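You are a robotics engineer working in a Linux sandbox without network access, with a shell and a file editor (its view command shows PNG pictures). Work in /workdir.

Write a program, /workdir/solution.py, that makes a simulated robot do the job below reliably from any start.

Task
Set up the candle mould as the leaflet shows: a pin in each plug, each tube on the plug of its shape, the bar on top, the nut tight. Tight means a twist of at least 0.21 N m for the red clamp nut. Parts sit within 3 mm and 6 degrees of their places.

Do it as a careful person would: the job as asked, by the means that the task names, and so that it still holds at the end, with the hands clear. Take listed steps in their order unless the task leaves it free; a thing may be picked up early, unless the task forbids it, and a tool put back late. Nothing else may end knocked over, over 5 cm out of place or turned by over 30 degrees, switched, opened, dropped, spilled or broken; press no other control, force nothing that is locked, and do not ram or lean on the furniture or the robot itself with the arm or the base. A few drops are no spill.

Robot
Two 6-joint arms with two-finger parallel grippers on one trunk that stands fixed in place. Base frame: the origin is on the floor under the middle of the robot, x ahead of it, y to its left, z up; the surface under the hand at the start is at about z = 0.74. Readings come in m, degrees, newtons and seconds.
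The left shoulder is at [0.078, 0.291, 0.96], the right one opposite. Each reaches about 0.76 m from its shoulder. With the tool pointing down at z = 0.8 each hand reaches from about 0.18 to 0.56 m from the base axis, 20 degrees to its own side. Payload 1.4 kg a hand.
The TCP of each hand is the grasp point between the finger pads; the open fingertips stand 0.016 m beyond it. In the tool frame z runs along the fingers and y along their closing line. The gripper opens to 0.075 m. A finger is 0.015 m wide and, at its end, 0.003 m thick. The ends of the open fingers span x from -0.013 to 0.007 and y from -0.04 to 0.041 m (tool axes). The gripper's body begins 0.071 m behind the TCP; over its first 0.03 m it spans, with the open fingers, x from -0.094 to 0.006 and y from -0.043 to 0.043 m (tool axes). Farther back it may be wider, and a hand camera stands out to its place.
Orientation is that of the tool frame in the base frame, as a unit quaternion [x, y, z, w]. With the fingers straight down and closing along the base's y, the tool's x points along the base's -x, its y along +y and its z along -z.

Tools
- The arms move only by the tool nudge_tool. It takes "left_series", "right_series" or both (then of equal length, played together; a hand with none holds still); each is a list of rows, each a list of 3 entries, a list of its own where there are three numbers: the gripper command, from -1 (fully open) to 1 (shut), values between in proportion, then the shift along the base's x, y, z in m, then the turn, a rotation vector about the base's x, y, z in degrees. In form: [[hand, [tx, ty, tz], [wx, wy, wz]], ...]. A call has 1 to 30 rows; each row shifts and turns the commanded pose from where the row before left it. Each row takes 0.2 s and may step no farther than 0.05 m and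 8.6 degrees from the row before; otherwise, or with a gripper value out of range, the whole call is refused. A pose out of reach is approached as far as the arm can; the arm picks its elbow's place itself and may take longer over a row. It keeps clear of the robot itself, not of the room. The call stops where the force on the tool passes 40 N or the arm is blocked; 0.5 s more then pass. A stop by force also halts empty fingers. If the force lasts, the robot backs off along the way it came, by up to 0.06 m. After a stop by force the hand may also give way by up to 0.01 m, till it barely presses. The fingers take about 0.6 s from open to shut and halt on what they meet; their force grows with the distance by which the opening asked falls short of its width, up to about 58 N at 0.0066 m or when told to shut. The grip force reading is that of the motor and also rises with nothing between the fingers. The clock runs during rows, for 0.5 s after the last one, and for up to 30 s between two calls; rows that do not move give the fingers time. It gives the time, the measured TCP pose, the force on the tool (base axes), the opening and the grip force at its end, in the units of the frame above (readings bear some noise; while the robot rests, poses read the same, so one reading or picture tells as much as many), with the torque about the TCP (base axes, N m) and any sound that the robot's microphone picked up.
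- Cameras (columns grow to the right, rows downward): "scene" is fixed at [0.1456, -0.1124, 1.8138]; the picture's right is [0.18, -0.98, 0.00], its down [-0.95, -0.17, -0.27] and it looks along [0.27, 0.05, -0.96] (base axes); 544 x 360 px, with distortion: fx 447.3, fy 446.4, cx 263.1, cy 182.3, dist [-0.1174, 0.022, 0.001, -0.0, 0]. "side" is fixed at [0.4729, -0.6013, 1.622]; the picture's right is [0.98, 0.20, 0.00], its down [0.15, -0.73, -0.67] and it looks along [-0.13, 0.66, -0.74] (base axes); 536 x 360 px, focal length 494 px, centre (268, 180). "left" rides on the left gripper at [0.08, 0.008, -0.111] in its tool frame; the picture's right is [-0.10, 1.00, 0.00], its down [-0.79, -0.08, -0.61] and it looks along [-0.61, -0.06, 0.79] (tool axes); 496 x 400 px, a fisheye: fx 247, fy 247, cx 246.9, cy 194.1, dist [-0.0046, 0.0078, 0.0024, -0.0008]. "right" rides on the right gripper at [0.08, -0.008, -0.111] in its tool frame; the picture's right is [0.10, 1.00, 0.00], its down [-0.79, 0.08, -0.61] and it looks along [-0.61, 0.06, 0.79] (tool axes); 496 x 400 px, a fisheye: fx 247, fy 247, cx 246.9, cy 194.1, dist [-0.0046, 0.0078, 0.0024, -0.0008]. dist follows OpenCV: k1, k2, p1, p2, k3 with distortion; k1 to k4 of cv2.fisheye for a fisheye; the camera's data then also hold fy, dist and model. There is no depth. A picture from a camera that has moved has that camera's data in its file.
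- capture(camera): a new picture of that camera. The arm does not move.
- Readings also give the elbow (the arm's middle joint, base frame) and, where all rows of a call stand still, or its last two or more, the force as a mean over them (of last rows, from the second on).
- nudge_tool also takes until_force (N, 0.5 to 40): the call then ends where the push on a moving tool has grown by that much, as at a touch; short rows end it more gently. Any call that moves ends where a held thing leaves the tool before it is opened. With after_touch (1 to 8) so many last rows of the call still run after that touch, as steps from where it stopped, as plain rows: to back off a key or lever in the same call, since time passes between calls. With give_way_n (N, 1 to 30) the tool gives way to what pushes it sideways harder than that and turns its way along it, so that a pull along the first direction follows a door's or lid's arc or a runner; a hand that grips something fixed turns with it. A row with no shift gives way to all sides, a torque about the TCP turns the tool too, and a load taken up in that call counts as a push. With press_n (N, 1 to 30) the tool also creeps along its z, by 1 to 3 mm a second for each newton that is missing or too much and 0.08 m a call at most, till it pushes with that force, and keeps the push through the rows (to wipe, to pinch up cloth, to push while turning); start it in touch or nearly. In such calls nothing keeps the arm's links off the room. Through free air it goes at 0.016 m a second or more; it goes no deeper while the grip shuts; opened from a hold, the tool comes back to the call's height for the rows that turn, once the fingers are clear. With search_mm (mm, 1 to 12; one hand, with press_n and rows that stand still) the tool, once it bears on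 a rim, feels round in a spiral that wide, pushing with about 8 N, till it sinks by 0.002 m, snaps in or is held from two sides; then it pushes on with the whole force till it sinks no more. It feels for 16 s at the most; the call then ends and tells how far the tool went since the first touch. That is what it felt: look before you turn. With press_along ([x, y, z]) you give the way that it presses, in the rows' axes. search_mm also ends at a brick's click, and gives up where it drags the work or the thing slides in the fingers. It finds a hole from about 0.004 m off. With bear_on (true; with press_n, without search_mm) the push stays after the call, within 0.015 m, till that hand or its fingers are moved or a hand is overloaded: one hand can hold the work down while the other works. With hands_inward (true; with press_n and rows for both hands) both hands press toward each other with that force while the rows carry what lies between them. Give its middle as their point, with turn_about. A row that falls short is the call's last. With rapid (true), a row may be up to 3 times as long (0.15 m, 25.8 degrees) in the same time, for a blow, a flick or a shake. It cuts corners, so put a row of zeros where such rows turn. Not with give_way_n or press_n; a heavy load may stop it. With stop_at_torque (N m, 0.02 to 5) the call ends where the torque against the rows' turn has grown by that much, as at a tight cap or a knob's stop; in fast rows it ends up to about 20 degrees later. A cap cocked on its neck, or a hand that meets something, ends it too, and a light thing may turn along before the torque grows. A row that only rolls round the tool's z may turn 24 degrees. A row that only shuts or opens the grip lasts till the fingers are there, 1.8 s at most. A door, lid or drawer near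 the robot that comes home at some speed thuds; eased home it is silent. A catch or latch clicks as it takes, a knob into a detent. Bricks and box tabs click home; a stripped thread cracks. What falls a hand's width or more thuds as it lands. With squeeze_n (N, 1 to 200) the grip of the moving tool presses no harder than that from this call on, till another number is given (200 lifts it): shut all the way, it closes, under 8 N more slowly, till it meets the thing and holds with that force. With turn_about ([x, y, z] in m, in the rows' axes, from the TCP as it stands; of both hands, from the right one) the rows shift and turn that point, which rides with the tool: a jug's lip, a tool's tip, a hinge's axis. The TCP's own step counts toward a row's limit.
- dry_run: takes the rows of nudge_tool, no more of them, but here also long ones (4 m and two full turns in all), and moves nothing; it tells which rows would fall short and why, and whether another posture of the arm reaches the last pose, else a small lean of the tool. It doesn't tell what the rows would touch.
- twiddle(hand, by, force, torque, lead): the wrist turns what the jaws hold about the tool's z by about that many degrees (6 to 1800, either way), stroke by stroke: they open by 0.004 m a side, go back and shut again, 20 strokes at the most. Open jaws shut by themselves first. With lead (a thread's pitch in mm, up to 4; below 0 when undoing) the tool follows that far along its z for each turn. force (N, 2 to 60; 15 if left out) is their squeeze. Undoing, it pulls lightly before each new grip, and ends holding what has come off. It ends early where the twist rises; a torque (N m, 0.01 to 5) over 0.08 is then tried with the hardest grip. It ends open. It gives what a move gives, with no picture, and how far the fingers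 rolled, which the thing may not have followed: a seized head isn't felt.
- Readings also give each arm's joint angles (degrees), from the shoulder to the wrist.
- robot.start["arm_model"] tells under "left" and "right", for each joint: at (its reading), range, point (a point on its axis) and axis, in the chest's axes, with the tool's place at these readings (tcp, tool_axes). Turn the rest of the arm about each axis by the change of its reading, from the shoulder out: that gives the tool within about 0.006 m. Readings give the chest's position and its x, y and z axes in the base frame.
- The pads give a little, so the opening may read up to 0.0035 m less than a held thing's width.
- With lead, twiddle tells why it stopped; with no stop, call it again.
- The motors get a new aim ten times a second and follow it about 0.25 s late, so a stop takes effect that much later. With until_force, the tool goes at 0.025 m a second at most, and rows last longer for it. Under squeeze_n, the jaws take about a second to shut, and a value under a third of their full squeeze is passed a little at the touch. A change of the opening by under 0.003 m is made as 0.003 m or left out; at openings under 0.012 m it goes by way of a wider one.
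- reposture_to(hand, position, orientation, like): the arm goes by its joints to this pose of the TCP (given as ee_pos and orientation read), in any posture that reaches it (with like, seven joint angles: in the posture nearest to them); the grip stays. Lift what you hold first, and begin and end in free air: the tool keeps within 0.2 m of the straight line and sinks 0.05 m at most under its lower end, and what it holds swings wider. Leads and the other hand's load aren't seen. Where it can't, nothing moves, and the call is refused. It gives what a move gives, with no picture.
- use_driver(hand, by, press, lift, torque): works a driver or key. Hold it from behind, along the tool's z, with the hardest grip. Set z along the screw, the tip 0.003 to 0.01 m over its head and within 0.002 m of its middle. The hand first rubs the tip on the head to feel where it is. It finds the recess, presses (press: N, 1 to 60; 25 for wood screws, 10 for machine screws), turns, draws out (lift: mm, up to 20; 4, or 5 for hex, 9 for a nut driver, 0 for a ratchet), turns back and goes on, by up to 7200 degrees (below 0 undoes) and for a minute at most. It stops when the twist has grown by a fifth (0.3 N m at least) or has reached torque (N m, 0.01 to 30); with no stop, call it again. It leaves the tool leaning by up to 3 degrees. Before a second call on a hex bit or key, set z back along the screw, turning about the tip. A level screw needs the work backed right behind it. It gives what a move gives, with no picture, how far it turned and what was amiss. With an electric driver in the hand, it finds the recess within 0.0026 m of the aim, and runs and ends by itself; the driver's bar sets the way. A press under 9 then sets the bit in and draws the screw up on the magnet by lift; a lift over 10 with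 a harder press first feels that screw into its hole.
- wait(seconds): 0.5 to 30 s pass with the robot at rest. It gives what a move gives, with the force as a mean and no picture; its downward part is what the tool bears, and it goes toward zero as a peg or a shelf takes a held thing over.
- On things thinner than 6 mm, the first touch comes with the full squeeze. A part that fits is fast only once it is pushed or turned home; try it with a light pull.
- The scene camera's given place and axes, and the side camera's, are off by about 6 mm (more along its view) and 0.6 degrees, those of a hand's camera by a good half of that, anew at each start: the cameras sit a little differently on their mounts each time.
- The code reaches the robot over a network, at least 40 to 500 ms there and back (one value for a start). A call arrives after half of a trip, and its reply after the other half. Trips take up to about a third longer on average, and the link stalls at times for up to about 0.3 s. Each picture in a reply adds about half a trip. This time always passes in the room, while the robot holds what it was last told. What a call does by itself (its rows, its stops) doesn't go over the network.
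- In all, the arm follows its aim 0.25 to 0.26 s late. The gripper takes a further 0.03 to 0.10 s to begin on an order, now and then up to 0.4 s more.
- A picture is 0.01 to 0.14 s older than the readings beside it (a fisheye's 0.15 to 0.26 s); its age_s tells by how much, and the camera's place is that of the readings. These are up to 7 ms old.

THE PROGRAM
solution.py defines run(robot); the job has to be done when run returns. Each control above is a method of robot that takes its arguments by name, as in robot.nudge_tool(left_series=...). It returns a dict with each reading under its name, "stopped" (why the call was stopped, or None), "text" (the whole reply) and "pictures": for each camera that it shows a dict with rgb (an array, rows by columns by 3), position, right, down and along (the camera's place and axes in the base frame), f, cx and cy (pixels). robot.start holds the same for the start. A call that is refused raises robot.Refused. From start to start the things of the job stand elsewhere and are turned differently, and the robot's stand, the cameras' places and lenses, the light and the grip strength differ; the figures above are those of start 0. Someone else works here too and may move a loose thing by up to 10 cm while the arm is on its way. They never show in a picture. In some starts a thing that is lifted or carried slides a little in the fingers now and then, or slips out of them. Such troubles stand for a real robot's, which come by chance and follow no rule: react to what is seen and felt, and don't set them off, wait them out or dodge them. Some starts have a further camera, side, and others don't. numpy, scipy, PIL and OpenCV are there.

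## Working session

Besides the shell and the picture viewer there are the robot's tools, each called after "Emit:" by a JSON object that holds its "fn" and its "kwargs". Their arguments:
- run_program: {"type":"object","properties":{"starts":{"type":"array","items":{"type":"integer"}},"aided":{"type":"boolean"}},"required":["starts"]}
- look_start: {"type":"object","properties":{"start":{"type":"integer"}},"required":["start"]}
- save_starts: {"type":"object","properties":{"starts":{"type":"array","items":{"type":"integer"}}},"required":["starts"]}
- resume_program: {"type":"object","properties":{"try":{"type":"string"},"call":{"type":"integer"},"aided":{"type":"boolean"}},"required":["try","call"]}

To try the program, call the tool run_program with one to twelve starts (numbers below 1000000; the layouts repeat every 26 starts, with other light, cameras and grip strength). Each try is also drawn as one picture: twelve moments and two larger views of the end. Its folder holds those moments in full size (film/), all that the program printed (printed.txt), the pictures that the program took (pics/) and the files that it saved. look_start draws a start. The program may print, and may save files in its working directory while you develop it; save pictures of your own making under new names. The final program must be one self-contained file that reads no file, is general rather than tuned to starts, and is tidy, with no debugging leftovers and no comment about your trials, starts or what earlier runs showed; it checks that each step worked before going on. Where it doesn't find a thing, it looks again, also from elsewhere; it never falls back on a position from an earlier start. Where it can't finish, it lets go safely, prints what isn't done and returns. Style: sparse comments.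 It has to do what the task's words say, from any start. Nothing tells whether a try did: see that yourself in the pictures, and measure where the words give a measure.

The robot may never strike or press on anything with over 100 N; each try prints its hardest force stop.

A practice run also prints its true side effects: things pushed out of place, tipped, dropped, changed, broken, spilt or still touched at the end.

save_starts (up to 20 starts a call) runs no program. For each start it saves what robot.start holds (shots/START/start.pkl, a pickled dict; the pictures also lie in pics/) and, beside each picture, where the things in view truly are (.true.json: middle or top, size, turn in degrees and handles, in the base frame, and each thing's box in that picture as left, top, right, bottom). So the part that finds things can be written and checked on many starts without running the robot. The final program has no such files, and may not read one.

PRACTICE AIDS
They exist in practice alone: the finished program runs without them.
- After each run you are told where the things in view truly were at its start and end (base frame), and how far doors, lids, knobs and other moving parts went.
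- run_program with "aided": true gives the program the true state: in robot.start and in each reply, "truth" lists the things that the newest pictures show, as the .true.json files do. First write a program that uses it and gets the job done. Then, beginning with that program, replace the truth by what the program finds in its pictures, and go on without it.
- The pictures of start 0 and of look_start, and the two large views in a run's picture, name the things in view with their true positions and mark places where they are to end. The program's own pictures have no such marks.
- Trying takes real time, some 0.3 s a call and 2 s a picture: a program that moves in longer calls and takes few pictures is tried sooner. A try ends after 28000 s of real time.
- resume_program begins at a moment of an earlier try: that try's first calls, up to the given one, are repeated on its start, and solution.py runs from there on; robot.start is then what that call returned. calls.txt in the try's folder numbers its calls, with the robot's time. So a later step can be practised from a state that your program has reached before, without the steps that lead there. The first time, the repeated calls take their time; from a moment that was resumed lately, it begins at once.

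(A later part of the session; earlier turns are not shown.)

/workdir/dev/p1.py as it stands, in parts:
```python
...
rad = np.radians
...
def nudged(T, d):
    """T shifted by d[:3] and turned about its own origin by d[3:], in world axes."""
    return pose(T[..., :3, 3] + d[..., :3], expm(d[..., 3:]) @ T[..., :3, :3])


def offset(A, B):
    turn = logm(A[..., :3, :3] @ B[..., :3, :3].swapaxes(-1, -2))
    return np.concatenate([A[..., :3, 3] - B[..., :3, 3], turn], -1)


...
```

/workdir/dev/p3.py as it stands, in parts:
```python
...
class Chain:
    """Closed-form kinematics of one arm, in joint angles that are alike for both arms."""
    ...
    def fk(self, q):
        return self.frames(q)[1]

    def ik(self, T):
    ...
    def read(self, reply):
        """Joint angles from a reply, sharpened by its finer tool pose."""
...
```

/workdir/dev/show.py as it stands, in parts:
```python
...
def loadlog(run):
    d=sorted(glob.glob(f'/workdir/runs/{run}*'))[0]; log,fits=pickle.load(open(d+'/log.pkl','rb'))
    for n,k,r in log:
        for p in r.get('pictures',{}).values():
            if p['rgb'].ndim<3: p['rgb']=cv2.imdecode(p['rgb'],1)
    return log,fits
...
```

View /tmp/b.png

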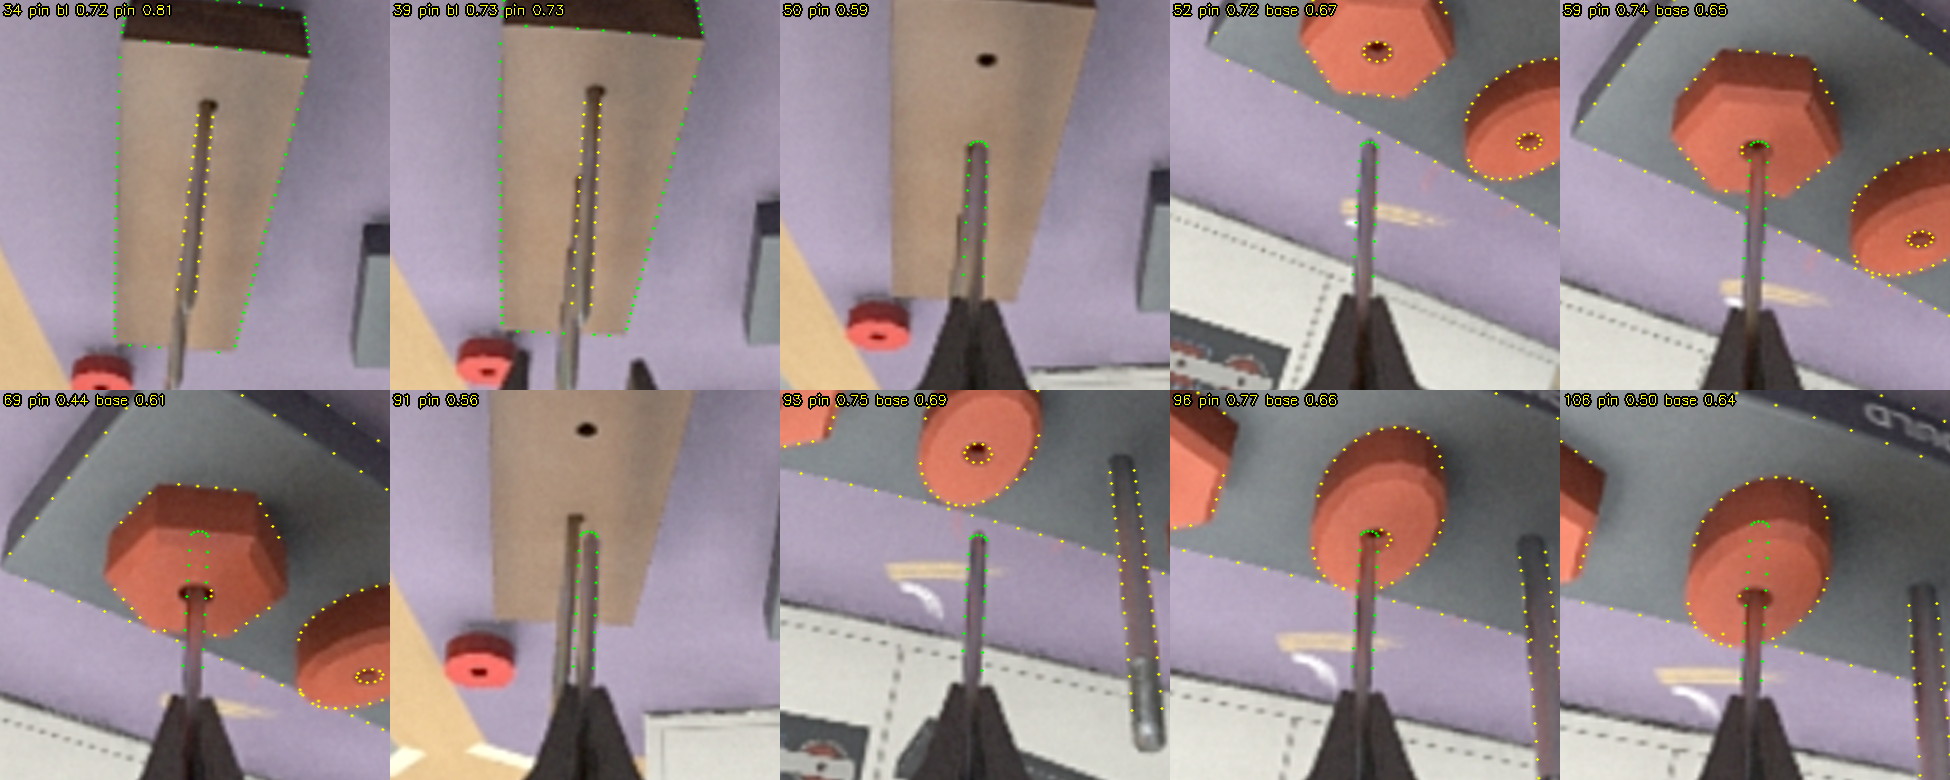

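View /tmp/a.png

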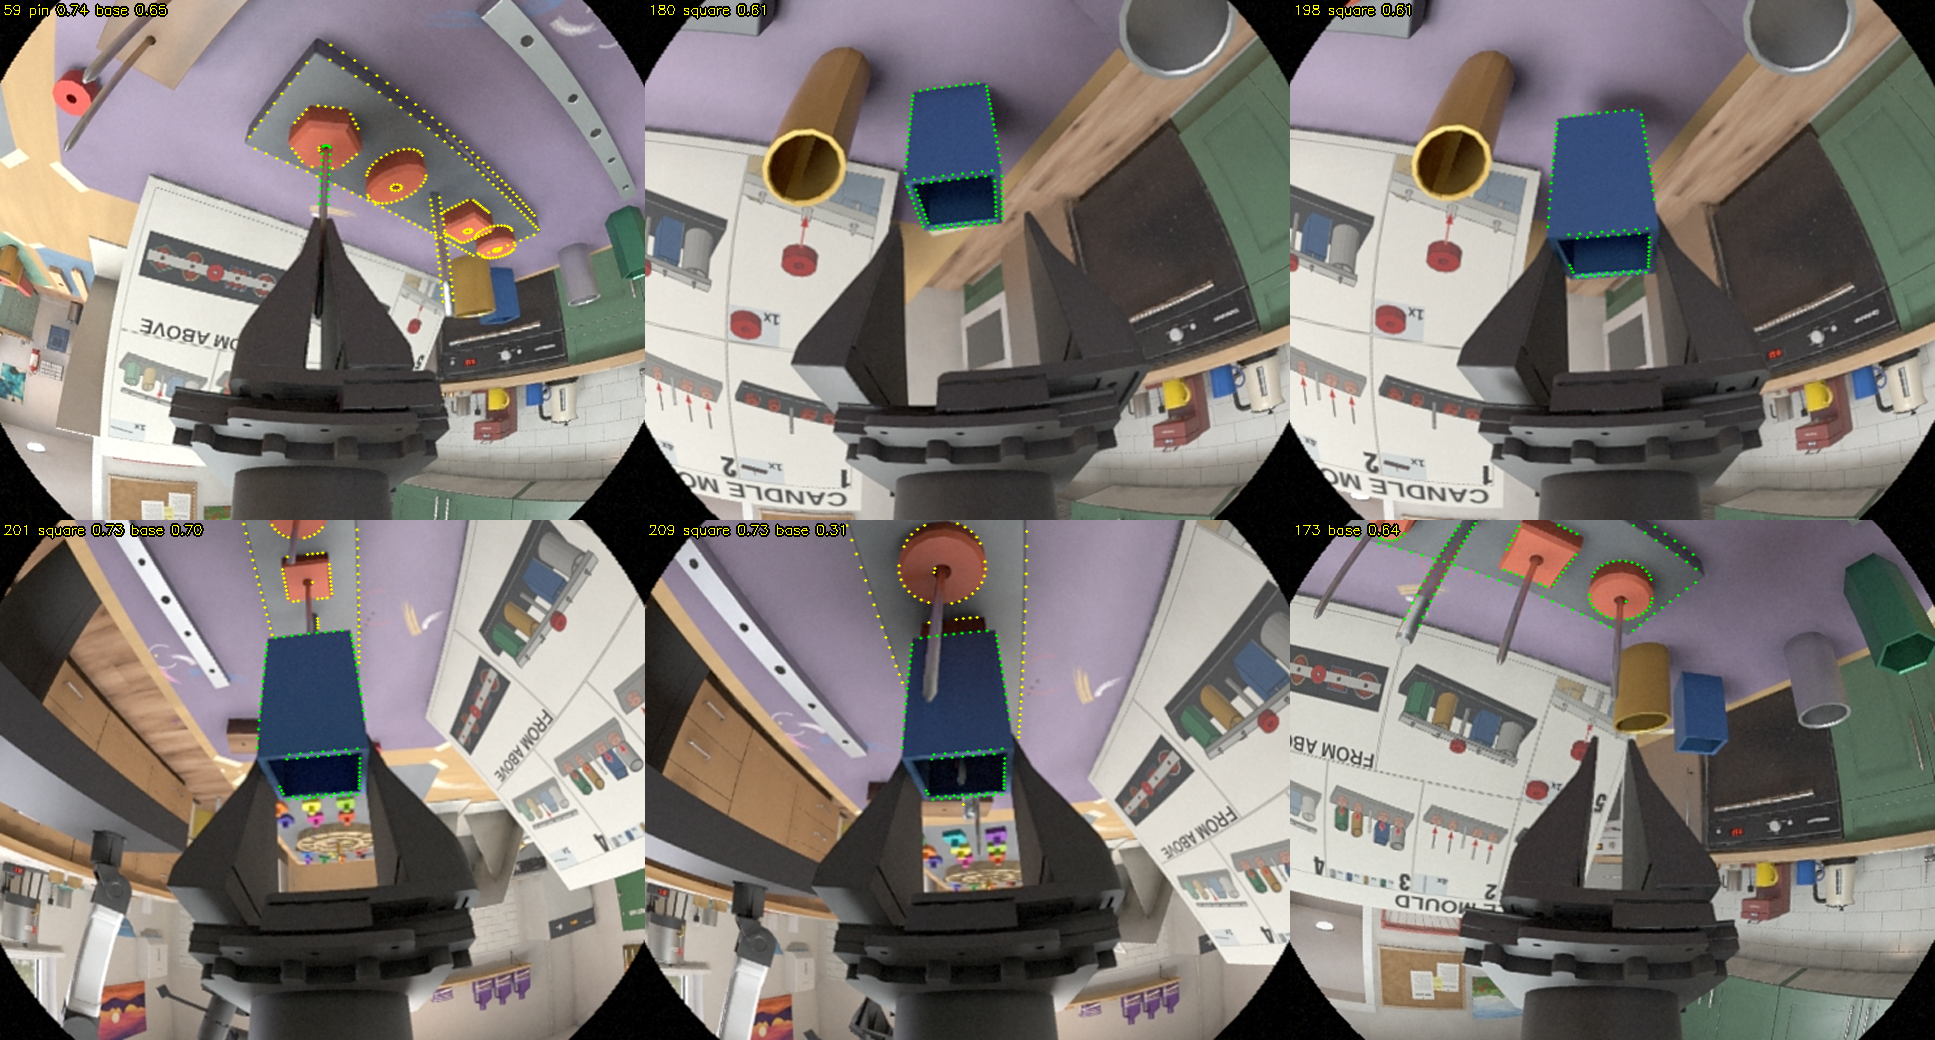

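```bash
cd /workdir/dev; python3 show.py 007 209 201 -p base -z 5 -w 190 -n 2; python3 - <<'E'
from show import *
log,fits=loadlog('007')
r=type('R',(),{})(); r.start=log[0][2]; C=Chain(r.start,'right'); aim=C.fk(C.read(r.start)); q0=C.read(r.start); a0=q0
for i,(n,k,rep) in enumerate(log):
    if n=='nudge_tool' and 'right_series' in k:
        for g,t,w in k['right_series']: aim=nudged(aim,np.r_[t,rad(w)])
        q=C.read(rep); a=C.ik(aim)
        if 52<i<68 or 96<i<105: print(i,len(k['right_series']),'daim',np.degrees(a-a0).round(2),'dq',np.degrees(q-q0).round(2),'lag',np.degrees(a-q).round(2),'dp',(offset(C.fk(q),C.fk(q0))[:3]*1e3).round(1))
        q0,a0=q,a
E
```

```text
53 6 daim [ 0.07  2.79  3.51 -4.41  0.88 -0.05] dq [ 0.17  2.43  2.9  -4.93  0.41 -0.3 ] lag [ 0.16  0.9   0.17 -0.3   0.05 -0.1 ] dp [ -1.1  -0.6 -27.8]
54 2 daim [-0.07  0.3  -1.32  1.38 -0.74  0.7 ] dq [-0.08  0.57 -0.5   0.63 -0.39  0.19] lag [ 0.16  0.64 -0.65  0.44 -0.31  0.41] dp [-1.   0.3 -2.5]
55 2 daim [ 0.   -1.48  0.09 -1.09  0.84  0.06] dq [ 0.04 -0.09 -0.14 -0.26  0.37  0.14] lag [ 0.13 -0.75 -0.42 -0.39  0.16  0.34] dp [2.1 0.2 1.7]
56 2 daim [-0.03 -0.13  0.91  1.02 -0.84 -0.8 ] dq [-0.02 -0.09  0.04  0.44 -0.34 -0.19] lag [ 0.13 -0.8   0.45  0.19 -0.34 -0.27] dp [-1.9 -0.1 -0. ]
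57 2 daim [-0.   -0.07  0.13 -1.07  0.69  0.75] dq [ 0.06 -0.    0.01 -0.08  0.46  0.3 ] lag [ 0.06 -0.87  0.57 -0.8  -0.11  0.18] dp [ 0.5 -0.5  0. ]
58 2 daim [-0.05 -0.07  0.12 -0.21 -0.76 -0.79] dq [-0.09  0.    0.11 -0.2  -0.52 -0.36] lag [ 0.1  -0.94  0.59 -0.82 -0.35 -0.25] dp [-0.   0.5 -0.3]
60 2 daim [-0.46 -1.17  2.55 -3.43 -0.14  0.8 ] dq [-0.21 -1.24  2.45 -3.44 -0.09  0.36] lag [-0.15 -0.86  0.69 -0.8  -0.41  0.19] dp [ 2.1 -0.3  1.2]
61 2 daim [ 0.04  1.51  0.08  0.08  0.02 -0.65] dq [ 0.04  0.13  0.23 -0.06 -0.04 -0.23] lag [-0.14  0.52  0.53 -0.66 -0.34 -0.23] dp [-1.4 -0.4 -2.1]
62 2 daim [ 0.01 -0.16 -1.25  0.9   0.07  0.61] dq [-0.05 -0.08 -0.01  0.08 -0.08  0.2 ] lag [-0.09  0.45 -0.71  0.17 -0.19  0.19] dp [-0.1 -0.   0.6]
63 2 daim [ 0.04 -0.06 -0.15 -0.07  0.4  -0.54] dq [0.01 0.02 0.   0.   0.21 0.03] lag [-0.05  0.38 -0.86  0.09 -0.01 -0.38] dp [ 0.2 -0.5 -0.2]
64 2 daim [ 0.03 -0.06 -0.15 -0.06 -0.06 -0.12] dq [ 0.04  0.01 -0.69 -0.01 -0.03 -0.21] lag [-0.06  0.31 -0.31  0.05 -0.04 -0.3 ] dp [3.8 2.  3.7]
65 2 daim [-0.01 -0.05  1.49 -0.04 -0.03  0.58] dq [-0.01  0.05  0.21  0.02 -0.    0.07] lag [-0.06  0.21  0.97 -0.01 -0.06  0.22] dp [-1.3 -0.6 -1.5]
66 2 daim [-0.   -0.08  0.27 -0.04 -0.02 -0.01] dq [ 0.06 -0.04  0.62 -0.    0.02  0.02] lag [-0.12  0.17  0.62 -0.05 -0.11  0.19] dp [-3.5 -1.1 -2.9]
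67 5 daim [-0.05  1.36  0.63 -2.52 -0.08 -0.09] dq [-0.03  0.57  1.07 -2.11  0.   -0.02] lag [-0.14  0.96  0.18 -0.46 -0.19  0.12] dp [ 0.7  0.  -7.1]
97 2 daim [ 0.92 -1.15  2.52 -2.96  0.99 -0.38] dq [ 0.37 -0.81  1.72 -2.17  0.58 -0.25] lag [ 0.52 -1.15  0.78 -0.94  0.45 -0.09] dp [-0.1  1.4  0.2]
98 2 daim [ 0.14 -0.3   0.47 -0.57  0.08  0.76] dq [ 0.24 -0.68  0.91 -0.79 -0.02  0.09] lag [ 0.43 -0.76  0.35 -0.72  0.56  0.58] dp [-1.6  1.5  1.7]
99 2 daim [-0.62  1.93 -1.96  0.17  0.1   0.11] dq [-0.12  0.13 -0.39 -0.1   0.42  0.2 ] lag [-0.07  1.05 -1.23 -0.45  0.24  0.48] dp [ 3.1 -0.5  1.3]
100 2 daim [ 0.07  0.19  0.23  1.07 -0.8  -0.7 ] dq [ 0.08  0.19 -0.02  0.   -0.09 -0.04] lag [-0.08  1.05 -0.98  0.62 -0.48 -0.17] dp [-0.7  0.7 -1.5]
101 2 daim [-0.01  0.05  1.51  0.14 -0.22 -0.  ] dq [-0.2   0.23  0.51  0.16 -0.54 -0.26] lag [ 0.11  0.87  0.02  0.59 -0.15  0.09] dp [-3.4 -2.5 -4.9]
102 2 daim [ 0.48 -1.91 -1.86 -0.1   0.8   0.63] dq [ 0.22 -0.13 -0.92  0.29  0.32  0.26] lag [ 0.36 -0.91 -0.91  0.2   0.33  0.46] dp [3.2 3.4 5.6]
103 2 daim [-0.55 -0.1   1.74 -1.18 -0.02 -0.09] dq [-0.22 -0.32  0.72 -1.05 -0.02  0.03] lag [ 0.03 -0.69  0.11  0.06  0.32  0.35] dp [ 1.6 -1.2  0.1]
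104 6 daim [ 0.51  2.73  0.58 -1.13  0.05 -0.25] dq [ 0.34  1.07  0.74 -0.92  0.03  0.02] lag [ 0.2   0.97 -0.05 -0.15  0.34  0.08] dp [ -4.    0.8 -11.4]
```

View /tmp/a.png

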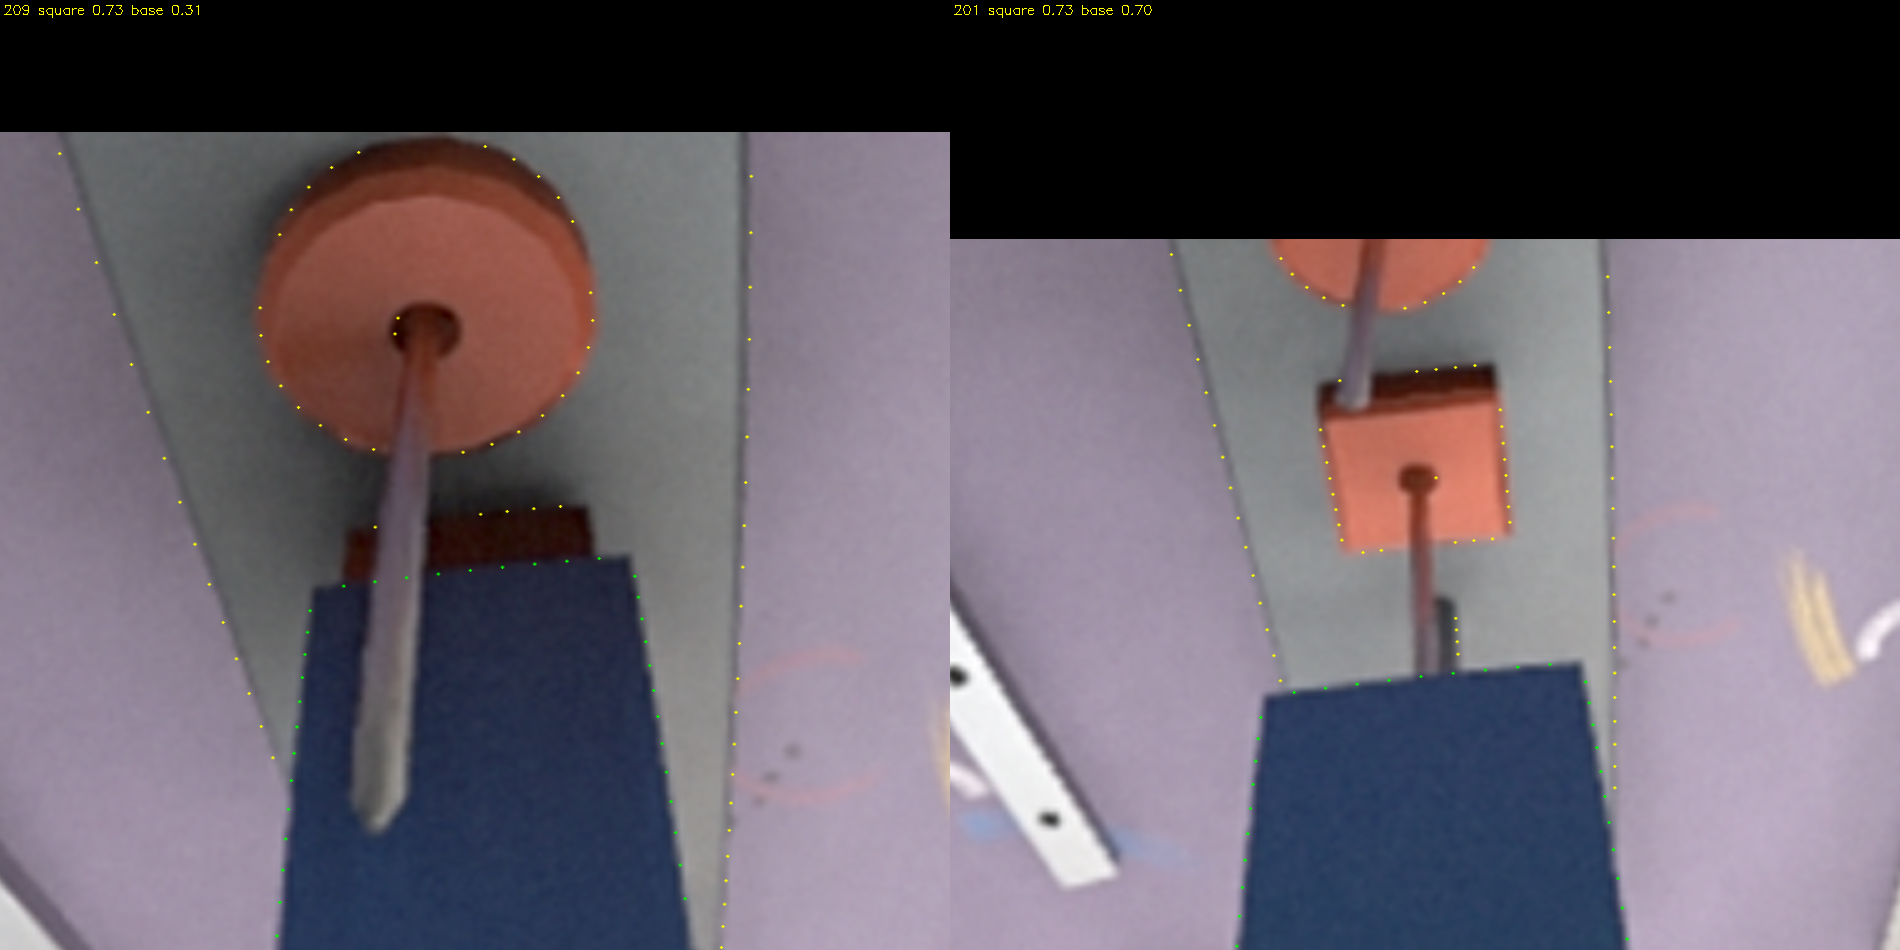

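```bash
cd /workdir; wc -l dev/*.py; cat dev/build.sh; cat dev/p1.py
```

```text
    16 dev/a1.py
    49 dev/arm0.py
     7 dev/armcal.py
    37 dev/armcal2.py
    38 dev/armcal3.py
    27 dev/b1.py
    86 dev/basegeo.py
    37 dev/cam.py
    42 dev/e_cal.py
    30 dev/edge.py
    48 dev/fing.py
    35 dev/kin.py
    25 dev/lib.py
   192 dev/p1.py
   482 dev/p2.py
   269 dev/p3.py
   116 dev/p4.py
   267 dev/p5.py
    16 dev/plot.py
    11 dev/rec.py
    25 dev/show.py
    18 dev/t1.py
    36 dev/t2.py
    38 dev/t3.py
    27 dev/t4.py
    80 dev/trace.py
  2054 total
#!/bin/bash
# build.sh final | dev [state.pkl] [extra.py]
cd /workdir/dev
if [ "$1" = final ]; then cat p[0-9].py > ../solution.py
else { cat p[0-9].py; echo; echo "RESUME='$2'"; [ -n "$3" ] && cat $3; cat trace.py; } > ../solution.py; fi
python3 -c "import ast;ast.parse(open('/workdir/solution.py').read())" && wc -l ../solution.py
"""Sets up the candle mould: pins, tubes, bar, nut.

The scene camera gives a map of the kit. Each hand calibrates its arm and camera on the
mould base, then fits known part outlines in its own pictures to pick and place the parts.
Poses are 4x4 matrices in the base frame; lengths are in metres, angles in radians.
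"""
import copy

import cv2
import numpy as np
from scipy.optimize import least_squares
from scipy.spatial.transform import Rotation

TABLE = 0.74
UP = np.array([0.0, 0.0, 1.0])
rad = np.radians
norm = np.linalg.norm


class Trouble(Exception):
    """A step did not work out."""


# ---------------------------------------------------------------- geometry

def rot(axis, angle):
    angle = np.asarray(angle, float)
    R = np.zeros(angle.shape + (3, 3))
    i, j = (axis + 1) % 3, (axis + 2) % 3
    R[..., axis, axis] = 1
    R[..., i, i] = R[..., j, j] = np.cos(angle)
    R[..., j, i] = np.sin(angle)
    R[..., i, j] = -np.sin(angle)
    return R


def expm(w):
    w = np.array(w, float)
    return Rotation.from_rotvec(w.reshape(-1, 3)).as_matrix().reshape(w.shape + (3,))


def logm(R):
    return Rotation.from_matrix(R.reshape(-1, 3, 3)).as_rotvec().reshape(R.shape[:-1])


def pose(p=(0, 0, 0), R=np.eye(3)):
    p = np.asarray(p, float)
    T = np.zeros(np.broadcast_shapes(p.shape[:-1], R.shape[:-2]) + (4, 4))
    T[..., :3, :3], T[..., :3, 3], T[..., 3, 3] = R, p, 1
    return T


def inv(T):
    R = T[..., :3, :3].swapaxes(-1, -2)
    return pose(-(R @ T[..., :3, 3:])[..., 0], R)


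def apply(T, P):
    P = np.asarray(P, float)
    if P.ndim == 1:
        return T[..., :3, :3] @ P + T[..., :3, 3]
    return P @ T[..., :3, :3].swapaxes(-1, -2) + T[..., None, :3, 3]


def shifted(T, d):
    return pose(d) @ T


def nudged(T, d):
    """T shifted by d[:3] and turned about its own origin by d[3:], in world axes."""
    return pose(T[..., :3, 3] + d[..., :3], expm(d[..., 3:]) @ T[..., :3, :3])


def offset(A, B):
    turn = logm(A[..., :3, :3] @ B[..., :3, :3].swapaxes(-1, -2))
    return np.concatenate([A[..., :3, 3] - B[..., :3, 3], turn], -1)


def flat(x, y, yaw=0.0, z=TABLE):
    return pose(np.stack(np.broadcast_arrays(x, y, z), -1), rot(2, yaw))


def yaw_of(T):
    return np.arctan2(T[..., 1, 0], T[..., 0, 0])


def lean_of(T):
    return np.arccos(np.clip(T[..., 2, 2], -1, 1))


def unit(v):
    return v / (norm(v, axis=-1, keepdims=True) + 1e-12)


def ramp(x, low, high):
    return np.clip((x - low) / (high - low), 0, 1)


def spread(mm, degrees, axes=np.eye(3)):
    """Pose covariance from standard deviations along the given axes."""
    sigma = np.r_[np.ones(3) * mm * 1e-3, rad(np.ones(3) * degrees)]
    A = np.kron(np.eye(2), axes)
    return A @ np.diag(sigma ** 2) @ A.T


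def hinged(cov, arm):
    """A covariance about the point at arm from a frame's origin, restated for that origin."""
    lever = np.eye(6)
    lever[:3, 3:] = np.cross(arm, np.eye(3)).T
    return lever @ cov @ lever.T


def levelled(T):
    return flat(T[0, 3], T[1, 3], yaw_of(T))


def turned_about(point, R):
    return pose(point) @ pose(R=R) @ pose(-np.asarray(point))


def tool_axes(azimuth, tilt):
    """Fingers down, leaning by tilt toward azimuth, with the closing line level."""
    return rot(2, azimuth) @ rot(1, np.pi - np.asarray(tilt))


# ---------------------------------------------------------------- cameras

def sample(image, uv):
    uv = np.asarray(uv, np.float32)
    grid = uv.reshape(len(uv), -1, 2)
    values = cv2.remap(image, grid, None, cv2.INTER_LINEAR, borderMode=cv2.BORDER_REPLICATE)
    return values.reshape(uv.shape[:-1] + image.shape[2:])


class View:
    """One picture with its lens, its pose and a map of what blocks its sight."""

    def __init__(self, picture, gains=1.0):
        self.image = (np.asarray(picture['rgb']) * gains).astype(np.float32)
        axes = np.array([picture['right'], picture['down'], picture['along']], float).T
        self.T = pose(picture['position'], Rotation.from_matrix(axes).as_matrix())
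        self.focal = np.array([picture['f'], picture.get('fy', picture['f'])], float)
        self.centre = np.array([picture['cx'], picture['cy']], float)
        self.fisheye = picture.get('model') == 'fisheye'
        self.dist = np.array(picture.get('dist', np.zeros(5)), float)
        self.size = np.array(self.image.shape[1::-1])
        self.blocked = np.zeros(self.image.shape[:2], np.float32)

    @property
    def eye(self):
        return self.T[:3, 3]

    def project(self, P):
        X, k = (P - self.eye) @ self.T[:3, :3], self.dist
        if self.fisheye:
            r = np.hypot(X[..., 0], X[..., 1]) + 1e-12
            t = np.arctan2(r, X[..., 2])
            u = np.minimum(t * t, 2.5)
            xy = X[..., :2] * (t * (1 + u * (k[0] + u * (k[1] + u * (k[2] + u * k[3])))) / r)[..., None]
        else:
            x, y = np.moveaxis(X[..., :2] / np.maximum(X[..., 2:], 1e-3), -1, 0)
            u = np.minimum(x * x + y * y, 1.5)
            g = 1 + u * (k[0] + u * (k[1] + u * k[4]))
            xy = np.stack([x * g + 2 * k[2] * x * y + k[3] * (u + 2 * x * x),
                           y * g + 2 * k[3] * x * y + k[2] * (u + 2 * y * y)], -1)
        return xy * self.focal + self.centre

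    def without(self, shells, margin=2):
        """A copy in which the convex hulls of these point sets block the sight."""
        view = copy.copy(self)
        view.blocked = self.blocked.copy()
        for P in shells:
            if ((P - self.eye) @ self.T[:3, 2]).min() > 0:
                corners = cv2.convexHull(np.clip(self.project(P), -3000, 3000).round().astype(np.int32))
                cv2.fillConvexPoly(view.blocked, corners, 1)
                cv2.polylines(view.blocked, [corners], True, 1, 2 * margin)
        return view

    def shows(self, uv):
        inside = ((uv > 2) & (uv < self.size - 3)).all(-1)
        if self.fisheye:
            inside &= norm(uv - self.centre, axis=-1) < 1.1 * self.focal[0]
        return inside & (sample(self.blocked, uv) < 0.5)

    def plan(self, z, middle, half, step):
        """The picture laid onto the level plane at z: colours, validity and the grid."""
        ticks = np.arange(-half, half, step)
        grid = np.stack(np.broadcast_arrays(middle[0] + ticks[:, None], middle[1] + ticks, z), -1)
        uv = self.project(grid)
        pixels = step * self.focal[0] / norm(np.r_[middle[:2], z] - self.eye)
        image = cv2.GaussianBlur(self.image, (0, 0), max(0.3, 0.35 * pixels))
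        return sample(image, uv), self.shows(uv), grid
```

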